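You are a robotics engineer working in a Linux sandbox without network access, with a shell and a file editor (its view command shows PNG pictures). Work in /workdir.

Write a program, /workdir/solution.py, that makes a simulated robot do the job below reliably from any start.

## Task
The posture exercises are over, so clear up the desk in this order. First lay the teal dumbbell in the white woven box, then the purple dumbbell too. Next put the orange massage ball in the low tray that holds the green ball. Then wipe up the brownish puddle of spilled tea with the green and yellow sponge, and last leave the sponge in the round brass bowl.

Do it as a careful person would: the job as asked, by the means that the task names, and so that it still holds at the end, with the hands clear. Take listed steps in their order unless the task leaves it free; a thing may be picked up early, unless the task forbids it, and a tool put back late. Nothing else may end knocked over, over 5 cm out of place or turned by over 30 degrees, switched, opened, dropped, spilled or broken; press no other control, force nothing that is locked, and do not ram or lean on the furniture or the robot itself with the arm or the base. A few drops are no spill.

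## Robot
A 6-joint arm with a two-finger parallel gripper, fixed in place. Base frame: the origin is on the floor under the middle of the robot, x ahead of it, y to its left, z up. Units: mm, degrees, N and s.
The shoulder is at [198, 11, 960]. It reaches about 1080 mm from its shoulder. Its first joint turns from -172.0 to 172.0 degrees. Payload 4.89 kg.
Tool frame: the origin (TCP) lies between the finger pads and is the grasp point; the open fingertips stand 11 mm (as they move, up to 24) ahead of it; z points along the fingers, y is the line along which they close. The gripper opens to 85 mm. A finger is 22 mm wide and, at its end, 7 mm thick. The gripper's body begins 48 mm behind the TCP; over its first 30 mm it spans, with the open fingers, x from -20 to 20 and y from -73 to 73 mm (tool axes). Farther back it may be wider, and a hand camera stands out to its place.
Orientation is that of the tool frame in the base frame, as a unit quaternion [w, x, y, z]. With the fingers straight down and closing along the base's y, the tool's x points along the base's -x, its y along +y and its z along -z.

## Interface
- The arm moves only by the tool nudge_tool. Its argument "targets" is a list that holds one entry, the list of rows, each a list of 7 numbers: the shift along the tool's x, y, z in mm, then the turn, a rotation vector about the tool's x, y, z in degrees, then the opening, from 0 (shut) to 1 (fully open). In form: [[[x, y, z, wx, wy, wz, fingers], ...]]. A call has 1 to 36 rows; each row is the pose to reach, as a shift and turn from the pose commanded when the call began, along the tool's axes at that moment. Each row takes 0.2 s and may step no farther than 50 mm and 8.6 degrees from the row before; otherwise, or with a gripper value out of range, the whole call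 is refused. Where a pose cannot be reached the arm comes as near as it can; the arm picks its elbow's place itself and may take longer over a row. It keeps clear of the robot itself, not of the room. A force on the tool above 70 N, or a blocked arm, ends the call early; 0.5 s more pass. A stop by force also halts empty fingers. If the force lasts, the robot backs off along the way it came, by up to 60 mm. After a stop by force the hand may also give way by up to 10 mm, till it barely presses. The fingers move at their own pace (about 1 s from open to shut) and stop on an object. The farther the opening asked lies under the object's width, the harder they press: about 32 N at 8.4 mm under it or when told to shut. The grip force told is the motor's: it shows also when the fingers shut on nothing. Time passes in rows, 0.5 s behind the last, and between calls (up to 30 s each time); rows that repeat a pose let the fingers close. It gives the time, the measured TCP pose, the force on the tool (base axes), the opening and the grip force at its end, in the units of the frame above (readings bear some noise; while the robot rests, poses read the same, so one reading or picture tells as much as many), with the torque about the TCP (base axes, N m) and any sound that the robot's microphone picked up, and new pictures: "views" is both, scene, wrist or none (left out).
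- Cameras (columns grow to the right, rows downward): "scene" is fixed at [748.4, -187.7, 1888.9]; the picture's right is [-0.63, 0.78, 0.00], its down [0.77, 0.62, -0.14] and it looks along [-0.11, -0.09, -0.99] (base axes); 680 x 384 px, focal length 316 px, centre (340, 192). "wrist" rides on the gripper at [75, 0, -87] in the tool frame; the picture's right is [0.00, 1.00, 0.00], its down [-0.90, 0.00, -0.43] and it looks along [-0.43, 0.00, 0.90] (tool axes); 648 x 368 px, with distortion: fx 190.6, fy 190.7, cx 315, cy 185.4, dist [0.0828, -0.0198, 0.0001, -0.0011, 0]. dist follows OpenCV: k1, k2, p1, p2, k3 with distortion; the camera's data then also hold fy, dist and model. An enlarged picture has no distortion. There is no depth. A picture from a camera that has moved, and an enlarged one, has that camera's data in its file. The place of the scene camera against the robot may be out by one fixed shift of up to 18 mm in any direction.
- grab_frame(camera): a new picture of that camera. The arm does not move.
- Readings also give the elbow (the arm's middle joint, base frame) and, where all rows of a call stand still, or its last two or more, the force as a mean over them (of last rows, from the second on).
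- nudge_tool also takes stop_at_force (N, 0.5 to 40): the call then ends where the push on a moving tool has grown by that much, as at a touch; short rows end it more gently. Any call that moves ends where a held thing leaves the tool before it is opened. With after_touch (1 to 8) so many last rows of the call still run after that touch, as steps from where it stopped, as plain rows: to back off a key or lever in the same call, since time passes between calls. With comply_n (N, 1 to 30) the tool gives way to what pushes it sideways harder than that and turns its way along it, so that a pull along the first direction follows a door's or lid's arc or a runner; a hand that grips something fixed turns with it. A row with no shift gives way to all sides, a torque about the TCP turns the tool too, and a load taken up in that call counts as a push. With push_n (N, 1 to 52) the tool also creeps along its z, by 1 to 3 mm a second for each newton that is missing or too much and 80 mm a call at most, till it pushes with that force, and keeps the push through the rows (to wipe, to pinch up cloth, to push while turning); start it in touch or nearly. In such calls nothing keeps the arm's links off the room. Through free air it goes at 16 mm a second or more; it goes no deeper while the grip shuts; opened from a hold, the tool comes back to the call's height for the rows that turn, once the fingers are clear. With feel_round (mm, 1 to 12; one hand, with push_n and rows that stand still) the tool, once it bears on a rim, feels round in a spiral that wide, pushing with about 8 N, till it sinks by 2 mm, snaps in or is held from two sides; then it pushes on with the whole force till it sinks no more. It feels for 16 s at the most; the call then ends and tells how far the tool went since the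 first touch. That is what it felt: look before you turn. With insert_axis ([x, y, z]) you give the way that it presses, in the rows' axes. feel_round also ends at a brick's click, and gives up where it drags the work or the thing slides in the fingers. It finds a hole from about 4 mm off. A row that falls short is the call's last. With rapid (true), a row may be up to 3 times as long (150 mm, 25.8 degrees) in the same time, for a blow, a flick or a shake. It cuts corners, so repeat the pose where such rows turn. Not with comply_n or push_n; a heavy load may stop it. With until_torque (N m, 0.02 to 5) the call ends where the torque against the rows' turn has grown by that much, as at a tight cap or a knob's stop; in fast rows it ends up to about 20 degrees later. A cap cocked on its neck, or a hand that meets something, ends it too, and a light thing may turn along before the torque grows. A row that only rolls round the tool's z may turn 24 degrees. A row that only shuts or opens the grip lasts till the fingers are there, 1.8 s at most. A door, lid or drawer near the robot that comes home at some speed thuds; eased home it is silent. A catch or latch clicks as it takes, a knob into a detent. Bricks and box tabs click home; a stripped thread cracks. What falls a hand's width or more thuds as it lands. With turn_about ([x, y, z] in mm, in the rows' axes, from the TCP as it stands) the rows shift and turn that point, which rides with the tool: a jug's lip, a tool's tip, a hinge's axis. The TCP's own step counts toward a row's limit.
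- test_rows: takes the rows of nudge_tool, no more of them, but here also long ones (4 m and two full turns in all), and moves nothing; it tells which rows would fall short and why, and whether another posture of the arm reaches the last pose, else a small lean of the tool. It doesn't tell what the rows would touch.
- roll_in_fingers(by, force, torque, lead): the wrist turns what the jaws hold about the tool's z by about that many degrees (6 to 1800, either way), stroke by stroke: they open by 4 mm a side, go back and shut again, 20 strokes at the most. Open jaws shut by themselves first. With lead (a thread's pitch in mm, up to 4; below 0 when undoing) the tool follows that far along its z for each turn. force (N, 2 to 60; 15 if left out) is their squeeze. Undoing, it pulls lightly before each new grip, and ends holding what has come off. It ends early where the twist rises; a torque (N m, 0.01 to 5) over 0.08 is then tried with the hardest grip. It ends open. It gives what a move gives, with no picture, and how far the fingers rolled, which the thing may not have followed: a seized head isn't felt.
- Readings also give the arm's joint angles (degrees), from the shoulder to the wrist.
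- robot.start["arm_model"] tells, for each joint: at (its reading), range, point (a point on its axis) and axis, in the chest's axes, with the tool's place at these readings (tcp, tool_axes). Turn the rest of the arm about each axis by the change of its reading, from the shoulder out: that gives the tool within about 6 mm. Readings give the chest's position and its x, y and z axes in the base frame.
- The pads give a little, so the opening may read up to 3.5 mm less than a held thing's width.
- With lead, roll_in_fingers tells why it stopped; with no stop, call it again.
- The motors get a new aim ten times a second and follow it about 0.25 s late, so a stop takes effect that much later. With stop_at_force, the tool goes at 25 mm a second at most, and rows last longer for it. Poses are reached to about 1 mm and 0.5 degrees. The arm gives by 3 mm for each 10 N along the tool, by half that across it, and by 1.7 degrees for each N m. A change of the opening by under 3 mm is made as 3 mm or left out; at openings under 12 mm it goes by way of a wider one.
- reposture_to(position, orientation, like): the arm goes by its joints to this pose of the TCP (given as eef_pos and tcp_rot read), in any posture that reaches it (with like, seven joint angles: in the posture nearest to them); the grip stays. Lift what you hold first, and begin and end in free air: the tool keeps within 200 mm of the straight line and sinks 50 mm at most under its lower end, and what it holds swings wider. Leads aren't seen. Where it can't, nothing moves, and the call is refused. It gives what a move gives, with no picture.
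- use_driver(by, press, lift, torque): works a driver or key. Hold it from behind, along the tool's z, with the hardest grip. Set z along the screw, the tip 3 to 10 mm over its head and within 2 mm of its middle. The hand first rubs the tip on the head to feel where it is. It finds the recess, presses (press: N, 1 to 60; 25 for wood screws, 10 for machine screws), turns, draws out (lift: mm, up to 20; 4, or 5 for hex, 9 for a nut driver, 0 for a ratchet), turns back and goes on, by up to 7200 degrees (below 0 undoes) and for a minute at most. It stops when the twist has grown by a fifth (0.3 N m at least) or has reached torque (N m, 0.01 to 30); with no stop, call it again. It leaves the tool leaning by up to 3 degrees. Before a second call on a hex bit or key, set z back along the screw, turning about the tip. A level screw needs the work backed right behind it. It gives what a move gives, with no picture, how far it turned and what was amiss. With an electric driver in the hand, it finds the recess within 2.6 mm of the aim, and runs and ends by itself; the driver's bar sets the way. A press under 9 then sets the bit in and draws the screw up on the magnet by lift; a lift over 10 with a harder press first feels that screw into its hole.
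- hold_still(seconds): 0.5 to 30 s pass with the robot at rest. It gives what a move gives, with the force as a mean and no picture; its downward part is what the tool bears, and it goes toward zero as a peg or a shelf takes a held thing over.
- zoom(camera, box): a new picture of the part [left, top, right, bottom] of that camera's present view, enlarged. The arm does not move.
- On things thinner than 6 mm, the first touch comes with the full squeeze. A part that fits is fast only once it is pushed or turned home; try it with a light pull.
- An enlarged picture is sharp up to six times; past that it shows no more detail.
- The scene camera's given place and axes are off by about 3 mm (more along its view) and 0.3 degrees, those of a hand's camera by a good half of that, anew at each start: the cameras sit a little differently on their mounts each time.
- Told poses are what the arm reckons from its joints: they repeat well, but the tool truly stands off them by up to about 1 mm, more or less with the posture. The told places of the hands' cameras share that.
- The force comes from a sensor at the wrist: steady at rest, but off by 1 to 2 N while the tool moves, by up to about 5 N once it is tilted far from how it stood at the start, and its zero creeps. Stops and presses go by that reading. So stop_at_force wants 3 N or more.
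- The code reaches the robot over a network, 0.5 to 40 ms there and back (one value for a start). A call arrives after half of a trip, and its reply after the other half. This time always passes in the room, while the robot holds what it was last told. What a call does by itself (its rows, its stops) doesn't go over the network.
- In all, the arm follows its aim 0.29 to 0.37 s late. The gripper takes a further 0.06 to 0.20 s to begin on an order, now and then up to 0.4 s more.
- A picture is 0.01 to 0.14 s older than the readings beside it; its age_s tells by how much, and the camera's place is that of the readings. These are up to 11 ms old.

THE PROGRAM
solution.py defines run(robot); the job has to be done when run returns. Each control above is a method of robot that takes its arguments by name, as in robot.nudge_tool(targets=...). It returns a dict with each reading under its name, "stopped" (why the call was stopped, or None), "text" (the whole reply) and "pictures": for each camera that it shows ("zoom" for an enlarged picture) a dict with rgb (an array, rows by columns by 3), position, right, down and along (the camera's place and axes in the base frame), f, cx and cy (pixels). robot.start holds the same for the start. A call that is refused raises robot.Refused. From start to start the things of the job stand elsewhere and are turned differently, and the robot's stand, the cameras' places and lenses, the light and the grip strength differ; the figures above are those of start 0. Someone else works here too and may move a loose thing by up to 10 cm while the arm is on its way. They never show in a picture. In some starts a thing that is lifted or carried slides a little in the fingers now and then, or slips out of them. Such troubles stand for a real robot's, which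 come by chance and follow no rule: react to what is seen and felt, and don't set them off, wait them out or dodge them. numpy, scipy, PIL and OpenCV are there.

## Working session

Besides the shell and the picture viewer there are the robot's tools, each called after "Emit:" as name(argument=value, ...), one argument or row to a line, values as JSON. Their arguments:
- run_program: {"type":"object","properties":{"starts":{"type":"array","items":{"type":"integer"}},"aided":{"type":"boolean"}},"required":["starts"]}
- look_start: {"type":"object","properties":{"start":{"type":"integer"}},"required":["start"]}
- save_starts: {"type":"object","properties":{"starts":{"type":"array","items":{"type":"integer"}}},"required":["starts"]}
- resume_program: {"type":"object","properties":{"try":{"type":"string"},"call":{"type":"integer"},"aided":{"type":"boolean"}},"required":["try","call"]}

Start 0 reads:
clock: 0.0
eef_pos: [230.9, -438.0, 1066.7]
tcp_rot: [0.0, 0.0, 1.0, -0.001]
force: [0.0, 0.0, 0.0]
moment: [0.0, 0.0, 0.0]
finger_gap: 85.2
gripper_force: 0.1
joint angles: [-85.2, -4.6, 0.0, 105.7, 101.1, 90.0, -85.3]
elbow: [64.1, 34.9, 1384.1]
chest position: [-0.2, 0.1, 960.0]
chest axes: [[1.0, 0.0, 0.0], [0.0, 1.0, 0.0], [0.0, 0.0, 1.0]]
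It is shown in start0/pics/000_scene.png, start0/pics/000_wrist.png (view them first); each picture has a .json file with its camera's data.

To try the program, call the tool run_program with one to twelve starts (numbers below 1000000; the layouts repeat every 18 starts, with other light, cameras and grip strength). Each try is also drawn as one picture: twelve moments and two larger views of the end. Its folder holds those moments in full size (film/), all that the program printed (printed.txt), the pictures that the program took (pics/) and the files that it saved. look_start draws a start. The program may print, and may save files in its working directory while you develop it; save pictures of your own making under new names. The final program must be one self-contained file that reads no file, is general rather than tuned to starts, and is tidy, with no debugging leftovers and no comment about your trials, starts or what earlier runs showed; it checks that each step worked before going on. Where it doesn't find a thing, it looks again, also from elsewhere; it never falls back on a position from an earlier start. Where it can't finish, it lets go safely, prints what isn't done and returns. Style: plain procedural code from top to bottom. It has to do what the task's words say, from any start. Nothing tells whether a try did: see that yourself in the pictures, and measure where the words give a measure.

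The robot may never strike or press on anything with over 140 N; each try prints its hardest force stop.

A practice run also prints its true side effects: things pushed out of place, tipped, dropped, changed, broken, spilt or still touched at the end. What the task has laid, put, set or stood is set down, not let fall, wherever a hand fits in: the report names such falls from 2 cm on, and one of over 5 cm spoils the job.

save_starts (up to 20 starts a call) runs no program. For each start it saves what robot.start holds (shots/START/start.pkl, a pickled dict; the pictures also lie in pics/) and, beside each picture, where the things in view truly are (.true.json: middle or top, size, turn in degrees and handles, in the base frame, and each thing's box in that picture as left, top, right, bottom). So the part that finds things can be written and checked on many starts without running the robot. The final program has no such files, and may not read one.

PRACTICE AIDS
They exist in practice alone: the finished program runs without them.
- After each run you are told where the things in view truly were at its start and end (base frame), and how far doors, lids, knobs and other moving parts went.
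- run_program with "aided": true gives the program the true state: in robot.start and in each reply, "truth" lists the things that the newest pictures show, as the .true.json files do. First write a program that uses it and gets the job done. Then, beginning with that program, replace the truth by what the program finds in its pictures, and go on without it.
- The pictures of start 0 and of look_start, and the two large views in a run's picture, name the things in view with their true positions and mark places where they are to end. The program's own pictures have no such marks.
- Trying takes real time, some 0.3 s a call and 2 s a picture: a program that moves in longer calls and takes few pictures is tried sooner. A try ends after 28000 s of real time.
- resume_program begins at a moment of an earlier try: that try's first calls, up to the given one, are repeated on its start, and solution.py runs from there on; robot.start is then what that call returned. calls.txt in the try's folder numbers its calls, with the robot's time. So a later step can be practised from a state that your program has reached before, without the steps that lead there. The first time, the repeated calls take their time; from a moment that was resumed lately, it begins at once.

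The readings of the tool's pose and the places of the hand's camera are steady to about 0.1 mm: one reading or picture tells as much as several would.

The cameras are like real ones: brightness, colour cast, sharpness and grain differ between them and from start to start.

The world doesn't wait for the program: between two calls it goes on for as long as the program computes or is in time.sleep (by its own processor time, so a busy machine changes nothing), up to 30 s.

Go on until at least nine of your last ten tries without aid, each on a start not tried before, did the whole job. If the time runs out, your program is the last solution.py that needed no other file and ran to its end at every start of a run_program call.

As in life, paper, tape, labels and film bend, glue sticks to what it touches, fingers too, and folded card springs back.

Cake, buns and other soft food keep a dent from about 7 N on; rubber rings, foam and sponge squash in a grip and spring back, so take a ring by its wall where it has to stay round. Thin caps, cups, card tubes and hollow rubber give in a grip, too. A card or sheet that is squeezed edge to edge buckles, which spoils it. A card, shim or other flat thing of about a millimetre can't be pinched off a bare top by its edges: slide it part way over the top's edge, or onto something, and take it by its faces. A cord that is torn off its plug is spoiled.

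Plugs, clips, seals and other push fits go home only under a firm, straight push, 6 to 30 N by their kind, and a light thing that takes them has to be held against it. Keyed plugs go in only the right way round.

```bash
cd /workdir; ls -laR . | head -50; cat start0/pics/*.json; nproc; python3 -c "import cv2, scipy, numpy; print(cv2.__version__, scipy.__version__, numpy.__version__)"; pip list 2>/dev/null
```

```text
.:
total 16
drwxr-xr-x  4 agent agent 4096 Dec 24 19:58 .
drwxr-xr-x 22 root  root  4096 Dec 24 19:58 ..
drwxr-xr-x  2 agent agent 4096 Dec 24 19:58 pics
drwxr-xr-x  3 agent agent 4096 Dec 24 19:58 start0

./pics:
total 8
drwxr-xr-x 2 agent agent 4096 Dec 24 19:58 .
drwxr-xr-x 4 agent agent 4096 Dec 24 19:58 ..

./start0:
total 12
drwxr-xr-x 3 agent agent 4096 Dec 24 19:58 .
drwxr-xr-x 4 agent agent 4096 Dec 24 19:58 ..
drwxr-xr-x 2 agent agent 4096 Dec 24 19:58 pics

./start0/pics:
total 732
drwxr-xr-x 2 agent agent   4096 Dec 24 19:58 .
drwxr-xr-x 3 agent agent   4096 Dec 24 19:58 ..
-rw-r--r-- 1 agent agent    195 Jan  1  1970 000_scene.json
-rw-r--r-- 1 agent agent 433329 Jan  1  1970 000_scene.png
-rw-r--r-- 1 agent agent    271 Jan  1  1970 000_wrist.json
-rw-r--r-- 1 agent agent 295558 Jan  1  1970 000_wrist.png
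{"position": [748.4, -187.7, 1888.9], "right": [-0.6296, 0.7769, 0.0], "down": [0.7691, 0.6233, -0.1411], "along": [-0.1096, -0.0888, -0.99], "f": 316.5, "cx": 340.0, "cy": 192.0, "age_s": 0.018}{"position": [155.6, -437.7, 1153.9], "right": [0.0, 1.0, -0.0003], "down": [0.9029, 0.0001, 0.4299], "along": [0.4299, -0.0002, -0.9029], "f": 190.6, "cx": 315.0, "cy": 185.4, "fy": 190.7, "dist": [0.0828, -0.0198, 0.0001, -0.0011, 0], "model": "radial", "age_s": 0.023}2
4.12.0 1.16.1 2.3.5
```

View /workdir/start0/pics/000_scene.png

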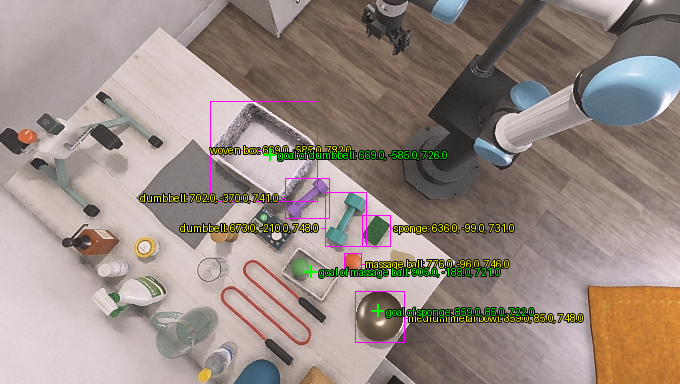

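View /workdir/start0/pics/000_wrist.png

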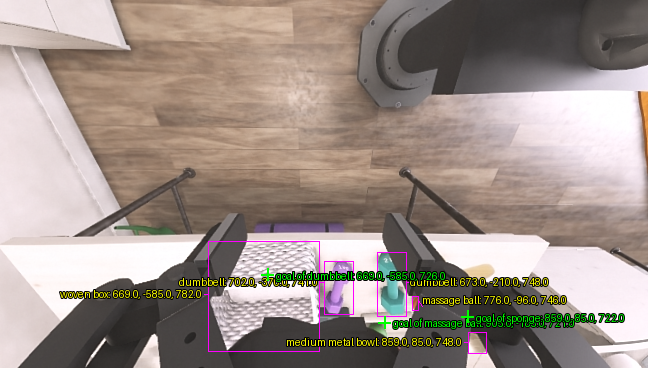

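Emit:
save_starts(
  starts=[0,1,2,3,4,5,6,7,8,9,10,11,12,13,14,15,16,17],
)

```text
shots/0: start.pkl, pics/000_scene.true.json, pics/000_wrist.true.json
shots/1: start.pkl, pics/000_scene.true.json, pics/000_wrist.true.json
shots/2: start.pkl, pics/000_scene.true.json, pics/000_wrist.true.json
shots/3: start.pkl, pics/000_scene.true.json, pics/000_wrist.true.json
shots/4: start.pkl, pics/000_scene.true.json, pics/000_wrist.true.json
shots/5: start.pkl, pics/000_scene.true.json, pics/000_wrist.true.json
shots/6: start.pkl, pics/000_scene.true.json, pics/000_wrist.true.json
shots/7: start.pkl, pics/000_scene.true.json, pics/000_wrist.true.json
shots/8: start.pkl, pics/000_scene.true.json, pics/000_wrist.true.json
shots/9: start.pkl, pics/000_scene.true.json, pics/000_wrist.true.json
shots/10: start.pkl, pics/000_scene.true.json, pics/000_wrist.true.json
shots/11: start.pkl, pics/000_scene.true.json, pics/000_wrist.true.json
shots/12: start.pkl, pics/000_scene.true.json, pics/000_wrist.true.json
shots/13: start.pkl, pics/000_scene.true.json, pics/000_wrist.true.json
shots/14: start.pkl, pics/000_scene.true.json, pics/000_wrist.true.json
shots/15: start.pkl, pics/000_scene.true.json, pics/000_wrist.true.json
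shots/16: start.pkl, pics/000_scene.true.json, pics/000_wrist.true.json
shots/17: start.pkl, pics/000_scene.true.json, pics/000_wrist.true.json
```

```bash
cd /workdir; ls -R shots/0; cat shots/0/pics/*.true.json; python3 -c "
import pickle
d=pickle.load(open('shots/0/start.pkl','rb'))
for k,v in d.items():
    if k=='pictures':
        for c,p in v.items(): print(c,{a:(b if a!='rgb' else b.shape) for a,b in p.items()})
    else: print(k,':',v)
"; free -g; python3 --version; python3 -c "import torch"; python3 -c "import sklearn"; python3 -c "import matplotlib"; which gcc g++ cc
```

```text
shots/0:
pics
start.pkl

shots/0/pics:
000_scene.json
000_scene.png
000_scene.true.json
000_wrist.json
000_wrist.png
000_wrist.true.json
{"time_s": 0.0, "things": [{"name": "dumbbell", "centre": [673.0, -210.0, 748.0], "size": [187.0, 74.0, 65.0], "yaw": 10.0, "tilt": 0, "foot_top_z": [715.0, 780.0], "handles": [[673.0, -210.0, 748.0]], "box": [325, 192, 366, 246]}, {"name": "woven box", "centre": [669.0, -585.0, 782.0], "size": [300.0, 240.0, 135.0], "yaw": -86.0, "tilt": 0, "foot_top_z": [715.0, 850.0], "box": [210, 101, 317, 201]}, {"name": "dumbbell", "centre": [702.0, -370.0, 741.0], "size": [168.0, 58.0, 52.0], "yaw": -9.0, "tilt": 0, "foot_top_z": [715.0, 767.0], "handles": [[702.0, -370.0, 741.0]], "box": [285, 178, 329, 218]}, {"name": "massage ball", "centre": [776.0, -96.0, 746.0], "size": [63.0, 63.0, 63.0], "yaw": 72.0, "tilt": 0, "foot_top_z": [715.0, 778.0], "box": [344, 253, 361, 271]}, {"name": "ball tray", "top": [905.0, -188.0, 721.0], "size": [160.0, 90.0], "yaw": -85.0}, {"name": "sponge", "centre": [636.0, -99.0, 731.0], "corners": [[682.0, -126.0, 718.0], [679.0, -67.0, 718.0], [590.0, -71.0, 732.0], [593.0, -131.0, 718.0]], "top_z": 747.0, "box": [362, 215, 390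, 246]}, {"name": "medium metal bowl", "centre": [859.0, 85.0, 748.0], "size": [166.0, 162.0, 65.0], "yaw": 33.0, "tilt": 0, "foot_top_z": [715.0, 780.0], "box": [355, 291, 404, 342]}]}{"time_s": 0.0, "things": [{"name": "dumbbell", "centre": [673.0, -210.0, 748.0], "size": [187.0, 74.0, 65.0], "yaw": 10.0, "tilt": 0, "foot_top_z": [715.0, 780.0], "handles": [[673.0, -210.0, 748.0]], "box": [377, 252, 406, 316]}, {"name": "woven box", "centre": [669.0, -585.0, 782.0], "size": [300.0, 240.0, 135.0], "yaw": -86.0, "tilt": 0, "foot_top_z": [715.0, 850.0], "box": [208, 241, 319, 351]}, {"name": "dumbbell", "centre": [702.0, -370.0, 741.0], "size": [168.0, 58.0, 52.0], "yaw": -9.0, "tilt": 0, "foot_top_z": [715.0, 767.0], "handles": [[702.0, -370.0, 741.0]], "box": [324, 261, 353, 314]}, {"name": "massage ball", "centre": [776.0, -96.0, 746.0], "size": [63.0, 63.0, 63.0], "yaw": 72.0, "tilt": 0, "foot_top_z": [715.0, 778.0], "box": [412, 296, 418, 310]}, {"name": "ball tray", "top": [905.0, -188.0, 721.0], "size": [160.0, 90.0], "yaw": -85.0}, {"name": "sponge", "centre": [636.0, -99.0, 731.0], "corners": [[682.0, -126.0, 718.0], [679.0, -67.0, 718.0], [590.0, -71.0, 732.0], [593.0, -131.0, 718.0]], "top_z": 747.0}, {"name": "medium metal bowl", "centre": [859.0, 85.0, 748.0], "size": [166.0, 162.0, 65.0], "yaw": 33.0, "tilt": 0, "foot_top_z": [715.0, 780.0], "box": [468, 332, 486, 353]}]}stopped : None
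text : clock: 0.0
eef_pos: [230.9, -438.0, 1066.7]
tcp_rot: [0.0, 0.0, 1.0, -0.001]
force: [0.0, 0.0, 0.0]
moment: [0.0, 0.0, 0.0]
finger_gap: 85.2
gripper_force: 0.1
joint angles: [-85.2, -4.6, 0.0, 105.7, 101.1, 90.0, -85.3]
elbow: [64.1, 34.9, 1384.1]
chest position: [-0.2, 0.1, 960.0]
chest axes: [[1.0, 0.0, 0.0], [0.0, 1.0, 0.0], [0.0, 0.0, 1.0]]
clock : 0.0
eef_pos : [230.9, -438.0, 1066.7]
tcp_rot : [0.0, 0.0, 1.0, -0.001]
force : [0.0, 0.0, 0.0]
moment : [0.0, 0.0, 0.0]
finger_gap : 85.2
gripper_force : 0.1
joint angles : [-85.2, -4.6, 0.0, 105.7, 101.1, 90.0, -85.3]
elbow : [64.1, 34.9, 1384.1]
chest position : [-0.2, 0.1, 960.0]
chest axes : [[1.0, 0.0, 0.0], [0.0, 1.0, 0.0], [0.0, 0.0, 1.0]]
scene {'position': array([ 748.4, -187.7, 1888.9]), 'right': array([-0.6296,  0.7769,  0.    ]), 'down': array([ 0.7691,  0.6233, -0.1411]), 'along': array([-0.1096, -0.0888, -0.99  ]), 'f': 316.5, 'cx': 340.0, 'cy': 192.0, 'age_s': 0.018, 'rgb': (384, 680, 3)}
wrist {'position': array([ 155.6, -437.7, 1153.9]), 'right': array([ 0.e+00,  1.e+00, -3.e-04]), 'down': array([9.029e-01, 1.000e-04, 4.299e-01]), 'along': array([ 4.299e-01, -2.000e-04, -9.029e-01]), 'f': 190.6, 'cx': 315.0, 'cy': 185.4, 'fy': 190.7, 'dist': array([ 0.0828, -0.0198,  0.0001, -0.0011,  0.    ]), 'model': 'radial', 'age_s': 0.023, 'rgb': (368, 648, 3)}
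arm_model : {'at': [-85.23, -4.62, 0.0, 105.65, 101.11, 90.03, -85.25], 'range': [[-170.0, 170.0], [-95.0, 112.0], [0.0, 0.0], [2.0, 164.0], [-66.0, 273.0], [-170.0, 170.0], [-175.0, 175.0]], 'point': [[60.0, 0.0, 0.0], [197.5, 11.5, 0.0], [197.5, 11.5, 0.0], [64.1, 34.7, 423.6], [96.1, -348.7, 348.6], [222.7, -338.2, 348.6], [230.9, -438.0, 248.7]], 'axis': [[0.0, 0.0, 1.0], [0.9965, 0.0831, 0.0], [0.0, 0.0, 0.0], [0.9965, 0.0831, 0.0], [-0.9965, -0.0831, 0.0], [-0.0831, 0.9965, -0.0013], [-0.0004, -0.0013, -1.0]], 'slides': [False, False, False, False, False, False, False], 'tcp': [230.9, -438.1, 106.7], 'tool_axes': [[-1.0, -0.0004, 0.0004], [-0.0004, 1.0, -0.0013], [-0.0004, -0.0013, -1.0]]}
               total        used        free      shared  buff/cache   available
Mem:               3           0           3           0           0           3
Swap:              0           0           0
Python 3.13.15Traceback (most recent call last):
  File "<string>", line 1, in <module>
    import torch
ModuleNotFoundError: No module named 'torch'
Traceback (most recent call last):
  File "<string>", line 1, in <module>
    import sklearn
ModuleNotFoundError: No module named 'sklearn'
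Traceback (most recent call last):
  File "<string>", line 1, in <module>
    import matplotlib
ModuleNotFoundError: No module named 'matplotlib'
which: no gcc in (/usr/local/sbin:/usr/local/bin:/usr/sbin:/usr/bin:/sbin:/bin)
which: no g++ in (/usr/local/sbin:/usr/local/bin:/usr/sbin:/usr/bin:/sbin:/bin)
which: no cc in (/usr/local/sbin:/usr/local/bin:/usr/sbin:/usr/bin:/sbin:/bin)
```

```bash
cd /workdir; mkdir -p dev; cat > dev/mont.py <<'E'
import pickle,cv2,numpy as np,json
for g in range(3):
    ims=[]
    for s in range(g*6,g*6+6):
        d=pickle.load(open(f'shots/{s}/start.pkl','rb'))
        im=d['pictures']['scene']['rgb'][:,:,::-1].copy()
        cv2.putText(im,str(s),(5,25),0,0.9,(0,0,255),2)
        ims.append(im)
    m=np.vstack([np.hstack(ims[i:i+2]) for i in (0,2,4)])
    cv2.imwrite(f'dev/m{g}.png',m)
for s in range(18):
    d=pickle.load(open(f'shots/{s}/start.pkl','rb'))
    p=d['pictures']['scene']
    print(s,d['eef_pos'],d['tcp_rot'],d['joint angles'],d['chest position'],p['position'],p['along'],p['f'],d['pictures']['wrist']['f'],d['pictures']['wrist']['position'])
    for t in json.load(open(f'shots/{s}/pics/000_scene.true.json'))['things']:
        print('    ',{k:v for k,v in t.items() if k not in('box','handles','tilt')})
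E
python3 dev/mont.py
```

```text
0 [230.9, -438.0, 1066.7] [0.0, 0.0, 1.0, -0.001] [-85.2, -4.6, 0.0, 105.7, 101.1, 90.0, -85.3] [-0.2, 0.1, 960.0] [ 748.4 -187.7 1888.9] [-0.1096 -0.0888 -0.99  ] 316.5 190.6 [ 155.6 -437.7 1153.9]
     {'name': 'dumbbell', 'centre': [673.0, -210.0, 748.0], 'size': [187.0, 74.0, 65.0], 'yaw': 10.0, 'foot_top_z': [715.0, 780.0]}
     {'name': 'woven box', 'centre': [669.0, -585.0, 782.0], 'size': [300.0, 240.0, 135.0], 'yaw': -86.0, 'foot_top_z': [715.0, 850.0]}
     {'name': 'dumbbell', 'centre': [702.0, -370.0, 741.0], 'size': [168.0, 58.0, 52.0], 'yaw': -9.0, 'foot_top_z': [715.0, 767.0]}
     {'name': 'massage ball', 'centre': [776.0, -96.0, 746.0], 'size': [63.0, 63.0, 63.0], 'yaw': 72.0, 'foot_top_z': [715.0, 778.0]}
     {'name': 'ball tray', 'top': [905.0, -188.0, 721.0], 'size': [160.0, 90.0], 'yaw': -85.0}
     {'name': 'sponge', 'centre': [636.0, -99.0, 731.0], 'corners': [[682.0, -126.0, 718.0], [679.0, -67.0, 718.0], [590.0, -71.0, 732.0], [593.0, -131.0, 718.0]], 'top_z': 747.0}
     {'name': 'medium metal bowl', 'centre': [859.0, 85.0, 748.0], 'size': [166.0, 162.0, 65.0], 'yaw': 33.0, 'foot_top_z': [715.0, 780.0]}
1 [263.5, -494.8, 1161.4] [0.0, 0.0, 1.0, 0.0] [-82.1, 3.6, 0.0, 83.6, 87.2, 90.0, -82.2] [0.1, -0.2, 960.0] [ 483.5 -133.7 1896.7] [ 0.1986 -0.0635 -0.978 ] 455.8 190.6 [ 188.6 -494.2 1248.7]
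     {'name': 'dumbbell', 'centre': [667.0, -224.0, 748.0], 'size': [187.0, 74.0, 65.0], 'yaw': -172.0, 'foot_top_z': [715.0, 781.0]}
     {'name': 'woven box', 'centre': [720.0, -600.0, 782.0], 'size': [300.0, 240.0, 135.0], 'yaw': -90.0, 'foot_top_z': [715.0, 850.0]}
     {'name': 'dumbbell', 'centre': [750.0, -369.0, 741.0], 'size': [168.0, 58.0, 52.0], 'yaw': 3.0, 'foot_top_z': [715.0, 767.0]}
     {'name': 'massage ball', 'centre': [801.0, -68.0, 746.0], 'size': [63.0, 63.0, 63.0], 'yaw': -56.0, 'foot_top_z': [715.0, 778.0]}
     {'name': 'ball tray', 'top': [922.0, -198.0, 721.0], 'size': [160.0, 90.0], 'yaw': -89.0}
     {'name': 'sponge', 'centre': [645.0, -87.0, 731.0], 'corners': [[697.0, -71.0, 718.0], [611.0, -45.0, 718.0], [593.0, -103.0, 718.0], [679.0, -129.0, 732.0]], 'top_z': 747.0}
     {'name': 'medium metal bowl', 'centre': [982.0, 89.0, 748.0], 'size': [166.0, 162.0, 65.0], 'yaw': -2.0, 'foot_top_z': [715.0, 780.0]}
2 [454.4, 219.9, 1143.7] [0.001, 0.0, 1.0, 0.0] [11.9, -8.3, 0.0, 97.5, 89.3, 90.0, 11.8] [0.2, 0.0, 960.0] [ 592.7 -390.5 1911.8] [ 0.0244  0.176  -0.9841] 335.7 190.6 [ 379.8  219.8 1231. ]
     {'name': 'dumbbell', 'centre': [623.0, -209.0, 748.0], 'size': [187.0, 74.0, 65.0], 'yaw': -12.0, 'foot_top_z': [715.0, 780.0]}
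     {'name': 'woven box', 'centre': [670.0, -550.0, 782.0], 'size': [300.0, 240.0, 135.0], 'yaw': -90.0, 'foot_top_z': [715.0, 850.0]}
     {'name': 'dumbbell', 'centre': [660.0, -320.0, 741.0], 'size': [168.0, 58.0, 52.0], 'yaw': 0.0, 'foot_top_z': [715.0, 767.0]}
     {'name': 'massage ball', 'centre': [781.0, -73.0, 746.0], 'size': [63.0, 63.0, 63.0], 'yaw': 84.0, 'foot_top_z': [715.0, 778.0]}
     {'name': 'ball tray', 'top': [910.0, -127.0, 721.0], 'size': [160.0, 90.0], 'yaw': 94.0}
     {'name': 'sponge', 'centre': [631.0, -73.0, 731.0], 'corners': [[683.0, -58.0, 718.0], [637.0, -19.0, 732.0], [579.0, -88.0, 744.0], [625.0, -127.0, 718.0]], 'top_z': 747.0}
     {'name': 'medium metal bowl', 'centre': [837.0, 117.0, 748.0], 'size': [166.0, 162.0, 65.0], 'yaw': 177.0, 'foot_top_z': [715.0, 780.0]}
3 [560.3, -20.6, 1090.4] [0.0, 0.001, 1.0, 0.0] [-17.9, -0.9, 0.0, 98.6, 97.7, 90.0, -17.7] [0.0, -0.0, 960.2] [ 611.3 -261.9 1881.3] [ 0.0562  0.0519 -0.9971] 327.9 190.6 [ 484.7  -20.1 1177.7]
     {'name': 'dumbbell', 'centre': [660.0, -200.0, 748.0], 'size': [187.0, 74.0, 65.0], 'yaw': 0.0, 'foot_top_z': [715.0, 780.0]}
     {'name': 'woven box', 'centre': [670.0, -550.0, 782.0], 'size': [300.0, 240.0, 135.0], 'yaw': -90.0, 'foot_top_z': [715.0, 850.0]}
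     {'name': 'dumbbell', 'centre': [635.0, -311.0, 741.0], 'size': [168.0, 58.0, 52.0], 'yaw': 163.0, 'foot_top_z': [715.0, 767.0]}
     {'name': 'massage ball', 'centre': [723.0, 1.0, 746.0], 'size': [63.0, 63.0, 63.0], 'yaw': 108.0, 'foot_top_z': [715.0, 778.0]}
     {'name': 'ball tray', 'top': [910.0, -120.0, 721.0], 'size': [160.0, 90.0], 'yaw': -90.0}
     {'name': 'sponge', 'centre': [647.0, -107.0, 731.0], 'corners': [[692.0, -136.0, 718.0], [691.0, -76.0, 718.0], [602.0, -78.0, 732.0], [603.0, -138.0, 718.0]], 'top_z': 747.0}
     {'name': 'medium metal bowl', 'centre': [804.0, 153.0, 748.0], 'size': [166.0, 162.0, 65.0], 'yaw': 88.0, 'foot_top_z': [715.0, 780.0]}
4 [387.4, -193.6, 1094.3] [-0.002, 0.0, 1.0, -0.001] [-51.1, -18.5, 0.0, 112.4, 93.9, 90.2, -51.0] [0.0, 0.1, 960.0] [ 864.5  -37.6 1876.6] [-0.2014 -0.1259 -0.9714] 339.5 190.6 [ 312.5 -193.2 1181.7]
     {'name': 'dumbbell', 'centre': [675.0, -153.0, 748.0], 'size': [187.0, 74.0, 65.0], 'yaw': 170.0, 'foot_top_z': [715.0, 780.0]}
     {'name': 'woven box', 'centre': [666.0, -485.0, 782.0], 'size': [300.0, 240.0, 135.0], 'yaw': 85.0, 'foot_top_z': [715.0, 850.0]}
     {'name': 'dumbbell', 'centre': [632.0, -270.0, 741.0], 'size': [168.0, 58.0, 52.0], 'yaw': -174.0, 'foot_top_z': [715.0, 767.0]}
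     {'name': 'massage ball', 'centre': [750.0, 25.0, 746.0], 'size': [63.0, 63.0, 63.0], 'yaw': 46.0, 'foot_top_z': [715.0, 778.0]}
     {'name': 'ball tray', 'top': [910.0, -70.0, 721.0], 'size': [160.0, 90.0], 'yaw': -90.0}
     {'name': 'sponge', 'centre': [579.0, -15.0, 731.0], 'corners': [[631.0, -30.0, 744.0], [613.0, 27.0, 718.0], [527.0, 0.0, 744.0], [545.0, -57.0, 718.0]], 'top_z': 747.0}
     {'name': 'medium metal bowl', 'centre': [891.0, 204.0, 748.0], 'size': [166.0, 162.0, 65.0], 'yaw': 127.0, 'foot_top_z': [715.0, 780.0]}
5 [411.4, 189.8, 1078.2] [0.0, -0.002, 1.0, 0.001] [8.7, -15.4, 0.0, 112.7, 97.3, 89.9, 8.6] [-0.1, 0.0, 960.1] [ 849.2 -485.3 1853.7] [-0.212   0.2691 -0.9395] 322.5 190.6 [ 336.6  189.3 1165.7]
     {'name': 'dumbbell', 'centre': [665.0, -173.0, 748.0], 'size': [187.0, 74.0, 65.0], 'yaw': 173.0, 'foot_top_z': [715.0, 780.0]}
     {'name': 'woven box', 'centre': [620.0, -550.0, 782.0], 'size': [300.0, 240.0, 135.0], 'yaw': -90.0, 'foot_top_z': [715.0, 850.0]}
     {'name': 'dumbbell', 'centre': [647.0, -306.0, 741.0], 'size': [168.0, 58.0, 52.0], 'yaw': -6.0, 'foot_top_z': [715.0, 767.0]}
     {'name': 'massage ball', 'centre': [702.0, 19.0, 746.0], 'size': [63.0, 63.0, 63.0], 'yaw': 102.0, 'foot_top_z': [715.0, 778.0]}
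     {'name': 'sponge', 'centre': [574.0, -38.0, 731.0], 'corners': [[628.0, -43.0, 718.0], [558.0, 14.0, 718.0], [520.0, -33.0, 732.0], [590.0, -90.0, 744.0]], 'top_z': 747.0}
     {'name': 'medium metal bowl', 'centre': [866.0, 187.0, 748.0], 'size': [166.0, 162.0, 65.0], 'yaw': -2.0, 'foot_top_z': [715.0, 780.0]}
6 [309.9, -529.2, 1067.8] [0.0, 0.0, 1.0, 0.0] [-77.9, 11.3, 0.0, 88.5, 99.9, 90.0, -78.0] [-0.1, -0.1, 960.0] [ 735.7   18.7 1865.3] [-0.1619 -0.1904 -0.9683] 313.8 190.6 [ 234.5 -528.9 1155.3]
     {'name': 'dumbbell', 'centre': [610.0, -200.0, 748.0], 'size': [187.0, 74.0, 65.0], 'yaw': 0.0, 'foot_top_z': [715.0, 780.0]}
     {'name': 'woven box', 'centre': [620.0, -550.0, 782.0], 'size': [300.0, 240.0, 135.0], 'yaw': -90.0, 'foot_top_z': [715.0, 850.0]}
     {'name': 'dumbbell', 'centre': [610.0, -320.0, 741.0], 'size': [168.0, 58.0, 52.0], 'yaw': 0.0, 'foot_top_z': [715.0, 767.0]}
     {'name': 'massage ball', 'centre': [649.0, -116.0, 746.0], 'size': [63.0, 63.0, 63.0], 'yaw': 96.0, 'foot_top_z': [715.0, 778.0]}
     {'name': 'ball tray', 'top': [839.0, -144.0, 721.0], 'size': [160.0, 90.0], 'yaw': 89.0}
     {'name': 'sponge', 'centre': [555.0, -13.0, 731.0], 'corners': [[591.0, -53.0, 732.0], [578.0, 36.0, 744.0], [519.0, 27.0, 718.0], [532.0, -62.0, 718.0]], 'top_z': 747.0}
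     {'name': 'medium metal bowl', 'centre': [809.0, 164.0, 748.0], 'size': [166.0, 162.0, 65.0], 'yaw': 16.0, 'foot_top_z': [715.0, 780.0]}
7 [484.3, -282.3, 1169.0] [0.0, 0.0, 1.0, 0.0] [-48.9, 0.1, 0.0, 86.1, 86.2, 90.0, -48.9] [-0.0, -0.1, 960.1] [ 730.8  -53.8 1896.2] [-0.0475 -0.1219 -0.9914] 307.7 190.6 [ 409.7 -282.5 1256.1]
     {'name': 'dumbbell', 'centre': [699.0, -211.0, 748.0], 'size': [187.0, 74.0, 65.0], 'yaw': 168.0, 'foot_top_z': [715.0, 780.0]}
     {'name': 'woven box', 'centre': [670.0, -550.0, 782.0], 'size': [300.0, 240.0, 135.0], 'yaw': -90.0, 'foot_top_z': [715.0, 850.0]}
     {'name': 'dumbbell', 'centre': [660.0, -320.0, 741.0], 'size': [168.0, 58.0, 52.0], 'yaw': 0.0, 'foot_top_z': [715.0, 767.0]}
     {'name': 'massage ball', 'centre': [777.0, -103.0, 746.0], 'size': [63.0, 63.0, 63.0], 'yaw': 100.0, 'foot_top_z': [715.0, 778.0]}
     {'name': 'ball tray', 'top': [902.0, -74.0, 721.0], 'size': [160.0, 90.0], 'yaw': 94.0}
     {'name': 'sponge', 'centre': [650.0, -26.0, 731.0], 'corners': [[702.0, -40.0, 732.0], [682.0, 17.0, 718.0], [598.0, -13.0, 718.0], [618.0, -69.0, 718.0]], 'top_z': 747.0}
     {'name': 'medium metal bowl', 'centre': [925.0, 170.0, 748.0], 'size': [166.0, 162.0, 65.0], 'yaw': 107.0, 'foot_top_z': [715.0, 780.0]}
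8 [379.0, -276.2, 1128.1] [0.0, 0.0, 1.0, 0.0] [-59.4, -12.5, 0.0, 103.2, 90.7, 90.0, -59.4] [0.1, 0.3, 959.9] [ 732.5   -5.2 1888.3] [-0.0531 -0.1855 -0.9812] 306.9 190.6 [ 303.1 -276.4 1215.3]
     {'name': 'dumbbell', 'centre': [665.0, -223.0, 748.0], 'size': [187.0, 74.0, 65.0], 'yaw': 169.0, 'foot_top_z': [715.0, 780.0]}
     {'name': 'woven box', 'centre': [670.0, -550.0, 782.0], 'size': [300.0, 240.0, 135.0], 'yaw': -90.0, 'foot_top_z': [715.0, 850.0]}
     {'name': 'dumbbell', 'centre': [725.0, -331.0, 741.0], 'size': [168.0, 58.0, 52.0], 'yaw': 175.0, 'foot_top_z': [715.0, 767.0]}
     {'name': 'massage ball', 'centre': [766.0, 7.0, 746.0], 'size': [63.0, 63.0, 63.0], 'yaw': -108.0, 'foot_top_z': [715.0, 778.0]}
     {'name': 'ball tray', 'top': [910.0, -120.0, 721.0], 'size': [160.0, 90.0], 'yaw': -90.0}
     {'name': 'sponge', 'centre': [651.0, -61.0, 731.0], 'corners': [[699.0, -85.0, 718.0], [655.0, -7.0, 718.0], [603.0, -37.0, 718.0], [647.0, -115.0, 744.0]], 'top_z': 747.0}
     {'name': 'medium metal bowl', 'centre': [1010.0, 148.0, 748.0], 'size': [166.0, 162.0, 65.0], 'yaw': -102.0, 'foot_top_z': [715.0, 780.0]}
9 [531.1, 319.6, 1103.4] [0.001, 0.0, 1.0, 0.0] [20.6, 8.5, 0.0, 86.6, 95.2, 90.0, 20.6] [-0.0, 0.1, 960.1] [ 608.  -338.3 1918.6] [ 0.0085  0.128  -0.9917] 328.3 190.6 [ 455.6  319.7 1190.7]
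     {'name': 'dumbbell', 'centre': [694.0, -173.0, 748.0], 'size': [187.0, 74.0, 65.0], 'yaw': 174.0, 'foot_top_z': [715.0, 780.0]}
     {'name': 'woven box', 'centre': [670.0, -550.0, 782.0], 'size': [300.0, 240.0, 135.0], 'yaw': -90.0, 'foot_top_z': [715.0, 850.0]}
     {'name': 'dumbbell', 'centre': [660.0, -320.0, 741.0], 'size': [168.0, 58.0, 52.0], 'yaw': 0.0, 'foot_top_z': [715.0, 767.0]}
     {'name': 'massage ball', 'centre': [737.0, -34.0, 746.0], 'size': [63.0, 63.0, 63.0], 'yaw': -126.0, 'foot_top_z': [715.0, 778.0]}
     {'name': 'ball tray', 'top': [910.0, -120.0, 721.0], 'size': [160.0, 90.0], 'yaw': -90.0}
     {'name': 'sponge', 'centre': [577.0, -48.0, 731.0], 'corners': [[615.0, -10.0, 732.0], [556.0, 2.0, 718.0], [539.0, -86.0, 718.0], [598.0, -98.0, 718.0]], 'top_z': 747.0}
     {'name': 'medium metal bowl', 'centre': [879.0, 156.0, 748.0], 'size': [166.0, 162.0, 65.0], 'yaw': 55.0, 'foot_top_z': [715.0, 780.0]}
10 [439.3, -455.5, 1082.2] [0.0, 0.0, 1.0, 0.0] [-63.3, 12.0, 0.0, 85.5, 97.6, 90.0, -63.3] [-0.0, -0.1, 959.9] [ 820.5 -226.3 1918.9] [-0.1644 -0.0873 -0.9825] 362.3 190.6 [ 364.8 -455.7 1169.1]
     {'name': 'dumbbell', 'centre': [660.0, -250.0, 748.0], 'size': [187.0, 74.0, 65.0], 'yaw': 0.0, 'foot_top_z': [715.0, 780.0]}
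     {'name': 'woven box', 'centre': [675.0, -726.0, 782.0], 'size': [300.0, 240.0, 135.0], 'yaw': 89.0, 'foot_top_z': [715.0, 850.0]}
     {'name': 'dumbbell', 'centre': [683.0, -353.0, 741.0], 'size': [168.0, 58.0, 52.0], 'yaw': 9.0, 'foot_top_z': [715.0, 767.0]}
     {'name': 'massage ball', 'centre': [698.0, -82.0, 746.0], 'size': [63.0, 63.0, 63.0], 'yaw': 94.0, 'foot_top_z': [715.0, 778.0]}
     {'name': 'ball tray', 'top': [887.0, -188.0, 721.0], 'size': [160.0, 90.0], 'yaw': 111.0}
     {'name': 'sponge', 'centre': [587.0, -94.0, 731.0], 'corners': [[639.0, -109.0, 744.0], [621.0, -52.0, 718.0], [535.0, -79.0, 718.0], [553.0, -136.0, 718.0]], 'top_z': 747.0}
     {'name': 'medium metal bowl', 'centre': [864.0, 75.0, 748.0], 'size': [166.0, 162.0, 65.0], 'yaw': 1.0, 'foot_top_z': [715.0, 780.0]}
11 [489.2, -2.6, 1166.9] [0.0, 0.0, 1.0, -0.001] [-18.5, -11.3, 0.0, 96.6, 85.4, 90.1, -18.5] [0.0, 0.2, 960.1] [ 530.9 -249.1 1885.8] [ 0.1265  0.0494 -0.9907] 391.4 190.6 [ 414.    -3.  1254.1]
     {'name': 'dumbbell', 'centre': [660.0, -200.0, 748.0], 'size': [187.0, 74.0, 65.0], 'yaw': 0.0, 'foot_top_z': [715.0, 780.0]}
     {'name': 'woven box', 'centre': [670.0, -550.0, 782.0], 'size': [300.0, 240.0, 135.0], 'yaw': -90.0, 'foot_top_z': [715.0, 850.0]}
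     {'name': 'dumbbell', 'centre': [631.0, -317.0, 741.0], 'size': [168.0, 58.0, 52.0], 'yaw': -25.0, 'foot_top_z': [715.0, 767.0]}
     {'name': 'massage ball', 'centre': [750.0, -70.0, 746.0], 'size': [63.0, 63.0, 63.0], 'yaw': -90.0, 'foot_top_z': [715.0, 778.0]}
     {'name': 'ball tray', 'top': [882.0, -54.0, 721.0], 'size': [160.0, 90.0], 'yaw': -112.0}
     {'name': 'sponge', 'centre': [650.0, -40.0, 731.0], 'corners': [[700.0, -20.0, 718.0], [612.0, -2.0, 732.0], [600.0, -60.0, 718.0], [688.0, -79.0, 718.0]], 'top_z': 747.0}
     {'name': 'medium metal bowl', 'centre': [841.0, 169.0, 748.0], 'size': [166.0, 162.0, 65.0], 'yaw': 10.0, 'foot_top_z': [715.0, 780.0]}
12 [498.7, 105.2, 1139.2] [0.001, 0.001, 1.0, 0.0] [-3.8, -8.3, 0.0, 98.3, 90.0, 90.0, -3.7] [-0.0, -0.1, 960.0] [ 892.5 -212.2 1917.5] [-0.1663  0.0424 -0.9852] 414.4 190.6 [ 423.7  105.7 1226.3]
     {'name': 'dumbbell', 'centre': [702.0, -228.0, 748.0], 'size': [187.0, 74.0, 65.0], 'yaw': -172.0, 'foot_top_z': [715.0, 780.0]}
     {'name': 'woven box', 'centre': [720.0, -550.0, 782.0], 'size': [300.0, 240.0, 135.0], 'yaw': -90.0, 'foot_top_z': [715.0, 850.0]}
     {'name': 'dumbbell', 'centre': [710.0, -320.0, 741.0], 'size': [168.0, 58.0, 52.0], 'yaw': 0.0, 'foot_top_z': [715.0, 767.0]}
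     {'name': 'massage ball', 'centre': [833.0, -87.0, 746.0], 'size': [63.0, 63.0, 63.0], 'yaw': 111.0, 'foot_top_z': [715.0, 778.0]}
     {'name': 'ball tray', 'top': [960.0, -120.0, 721.0], 'size': [160.0, 90.0], 'yaw': -90.0}
     {'name': 'sponge', 'centre': [638.0, -63.0, 731.0], 'corners': [[692.0, -63.0, 718.0], [617.0, -13.0, 718.0], [584.0, -63.0, 732.0], [659.0, -113.0, 744.0]], 'top_z': 747.0}
     {'name': 'medium metal bowl', 'centre': [1063.0, 160.0, 748.0], 'size': [166.0, 162.0, 65.0], 'yaw': -172.0, 'foot_top_z': [715.0, 780.0]}
13 [377.5, -279.7, 1072.5] [0.0, 0.0, 1.0, 0.0] [-59.8, -11.6, 0.0, 110.7, 99.1, 90.0, -59.8] [-0.0, -0.1, 959.9] [ 485.3 -326.  1899.1] [ 0.2033  0.054  -0.9776] 413.7 190.6 [ 301.8 -279.8 1159.8]
     {'name': 'dumbbell', 'centre': [688.0, -245.0, 748.0], 'size': [187.0, 74.0, 65.0], 'yaw': 4.0, 'foot_top_z': [715.0, 780.0]}
     {'name': 'woven box', 'centre': [668.0, -645.0, 782.0], 'size': [300.0, 240.0, 135.0], 'yaw': -91.0, 'foot_top_z': [715.0, 850.0]}
     {'name': 'dumbbell', 'centre': [701.0, -353.0, 741.0], 'size': [168.0, 58.0, 52.0], 'yaw': 167.0, 'foot_top_z': [715.0, 767.0]}
     {'name': 'massage ball', 'centre': [772.0, -100.0, 746.0], 'size': [63.0, 63.0, 63.0], 'yaw': -37.0, 'foot_top_z': [715.0, 778.0]}
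     {'name': 'ball tray', 'top': [910.0, -170.0, 721.0], 'size': [160.0, 90.0], 'yaw': -90.0}
     {'name': 'sponge', 'centre': [621.0, -118.0, 731.0], 'corners': [[658.0, -79.0, 718.0], [599.0, -69.0, 718.0], [584.0, -158.0, 744.0], [643.0, -167.0, 718.0]], 'top_z': 747.0}
     {'name': 'medium metal bowl', 'centre': [899.0, 101.0, 748.0], 'size': [166.0, 162.0, 65.0], 'yaw': 9.0, 'foot_top_z': [715.0, 780.0]}
14 [496.9, -259.4, 1167.1] [0.0, 0.0, 1.0, 0.0] [-46.0, -0.2, 0.0, 86.6, 86.5, 90.0, -46.0] [0.2, 0.1, 959.9] [ 808.  -163.1 1910.2] [-0.1421 -0.0707 -0.9873] 375.9 190.6 [ 421.5 -259.2 1254.1]
     {'name': 'dumbbell', 'centre': [713.0, -189.0, 748.0], 'size': [187.0, 74.0, 65.0], 'yaw': 166.0, 'foot_top_z': [715.0, 780.0]}
     {'name': 'woven box', 'centre': [701.0, -598.0, 782.0], 'size': [300.0, 240.0, 135.0], 'yaw': -96.0, 'foot_top_z': [715.0, 850.0]}
     {'name': 'dumbbell', 'centre': [736.0, -347.0, 741.0], 'size': [168.0, 58.0, 52.0], 'yaw': 8.0, 'foot_top_z': [715.0, 767.0]}
     {'name': 'massage ball', 'centre': [806.0, 6.0, 746.0], 'size': [63.0, 63.0, 63.0], 'yaw': -86.0, 'foot_top_z': [715.0, 778.0]}
     {'name': 'ball tray', 'top': [918.0, -148.0, 721.0], 'size': [160.0, 90.0], 'yaw': -87.0}
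     {'name': 'sponge', 'centre': [712.0, -49.0, 731.0], 'corners': [[747.0, -90.0, 718.0], [736.0, -1.0, 732.0], [677.0, -8.0, 718.0], [688.0, -97.0, 718.0]], 'top_z': 747.0}
     {'name': 'medium metal bowl', 'centre': [861.0, 159.0, 748.0], 'size': [166.0, 162.0, 65.0], 'yaw': 96.0, 'foot_top_z': [715.0, 780.0]}
15 [557.5, -59.5, 1089.9] [0.0, 0.0, 1.0, 0.0] [-22.4, -0.8, 0.0, 98.6, 97.8, 90.0, -22.4] [0.1, 0.1, 960.0] [ 635.5  -30.3 1908.3] [ 0.0975 -0.1215 -0.9878] 434.3 190.6 [ 482.5  -59.9 1177. ]
     {'name': 'dumbbell', 'centre': [660.0, -150.0, 748.0], 'size': [187.0, 74.0, 65.0], 'yaw': 0.0, 'foot_top_z': [715.0, 780.0]}
     {'name': 'woven box', 'centre': [670.0, -500.0, 782.0], 'size': [300.0, 240.0, 135.0], 'yaw': -90.0, 'foot_top_z': [715.0, 850.0]}
     {'name': 'dumbbell', 'centre': [694.0, -252.0, 741.0], 'size': [168.0, 58.0, 52.0], 'yaw': -169.0, 'foot_top_z': [715.0, 767.0]}
     {'name': 'massage ball', 'centre': [721.0, 19.0, 746.0], 'size': [63.0, 63.0, 63.0], 'yaw': -89.0, 'foot_top_z': [715.0, 778.0]}
     {'name': 'ball tray', 'top': [870.0, -71.0, 721.0], 'size': [160.0, 90.0], 'yaw': 0.0}
     {'name': 'sponge', 'centre': [620.0, -30.0, 731.0], 'corners': [[670.0, -51.0, 744.0], [658.0, 8.0, 732.0], [570.0, -9.0, 718.0], [582.0, -68.0, 732.0]], 'top_z': 747.0}
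     {'name': 'medium metal bowl', 'centre': [985.0, 222.0, 748.0], 'size': [166.0, 162.0, 65.0], 'yaw': 94.0, 'foot_top_z': [715.0, 780.0]}
16 [362.9, -436.3, 1157.3] [0.0, 0.0, 1.0, 0.0] [-69.8, 3.0, 0.0, 84.8, 87.8, 90.0, -69.8] [-0.0, -0.1, 960.0] [ 500.5 -393.6 1874.7] [ 0.0745  0.227  -0.971 ] 324.3 190.6 [ 288.1 -436.  1244.8]
     {'name': 'dumbbell', 'centre': [620.0, -165.0, 748.0], 'size': [187.0, 74.0, 65.0], 'yaw': -177.0, 'foot_top_z': [715.0, 780.0]}
     {'name': 'woven box', 'centre': [620.0, -550.0, 782.0], 'size': [300.0, 240.0, 135.0], 'yaw': -90.0, 'foot_top_z': [715.0, 850.0]}
     {'name': 'dumbbell', 'centre': [596.0, -313.0, 741.0], 'size': [168.0, 58.0, 52.0], 'yaw': -145.0, 'foot_top_z': [715.0, 767.0]}
     {'name': 'massage ball', 'centre': [673.0, -24.0, 746.0], 'size': [63.0, 63.0, 63.0], 'yaw': 92.0, 'foot_top_z': [715.0, 778.0]}
     {'name': 'ball tray', 'top': [828.0, -152.0, 721.0], 'size': [160.0, 90.0], 'yaw': 104.0}
     {'name': 'sponge', 'centre': [531.0, -21.0, 731.0], 'corners': [[582.0, -38.0, 732.0], [566.0, 20.0, 718.0], [480.0, -4.0, 718.0], [496.0, -62.0, 718.0]], 'top_z': 747.0}
     {'name': 'medium metal bowl', 'centre': [844.0, 133.0, 748.0], 'size': [166.0, 162.0, 65.0], 'yaw': -13.0, 'foot_top_z': [715.0, 780.0]}
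17 [624.2, 86.7, 1065.2] [0.0, 0.0, 1.0, 0.0] [-4.8, 9.4, 0.0, 91.2, 100.6, 90.0, -4.8] [-0.0, -0.0, 960.0] [ 721.3 -205.7 1906.2] [ 0.0419  0.0058 -0.9991] 430.8 190.6 [ 548.3   86.7 1152.4]
     {'name': 'dumbbell', 'centre': [710.0, -200.0, 748.0], 'size': [187.0, 74.0, 65.0], 'yaw': 0.0, 'foot_top_z': [715.0, 780.0]}
     {'name': 'woven box', 'centre': [720.0, -550.0, 782.0], 'size': [300.0, 240.0, 135.0], 'yaw': -90.0, 'foot_top_z': [715.0, 850.0]}
     {'name': 'dumbbell', 'centre': [746.0, -314.0, 741.0], 'size': [168.0, 58.0, 52.0], 'yaw': -161.0, 'foot_top_z': [715.0, 767.0]}
     {'name': 'massage ball', 'centre': [810.0, 57.0, 746.0], 'size': [63.0, 63.0, 63.0], 'yaw': -95.0, 'foot_top_z': [715.0, 778.0]}
     {'name': 'ball tray', 'top': [903.0, -152.0, 721.0], 'size': [160.0, 90.0], 'yaw': 90.0}
     {'name': 'sponge', 'centre': [761.0, -98.0, 731.0], 'corners': [[810.0, -120.0, 732.0], [800.0, -61.0, 718.0], [712.0, -76.0, 718.0], [722.0, -135.0, 718.0]], 'top_z': 747.0}
     {'name': 'medium metal bowl', 'centre': [1048.0, 154.0, 748.0], 'size': [166.0, 162.0, 65.0], 'yaw': 93.0, 'foot_top_z': [715.0, 780.0]}
```

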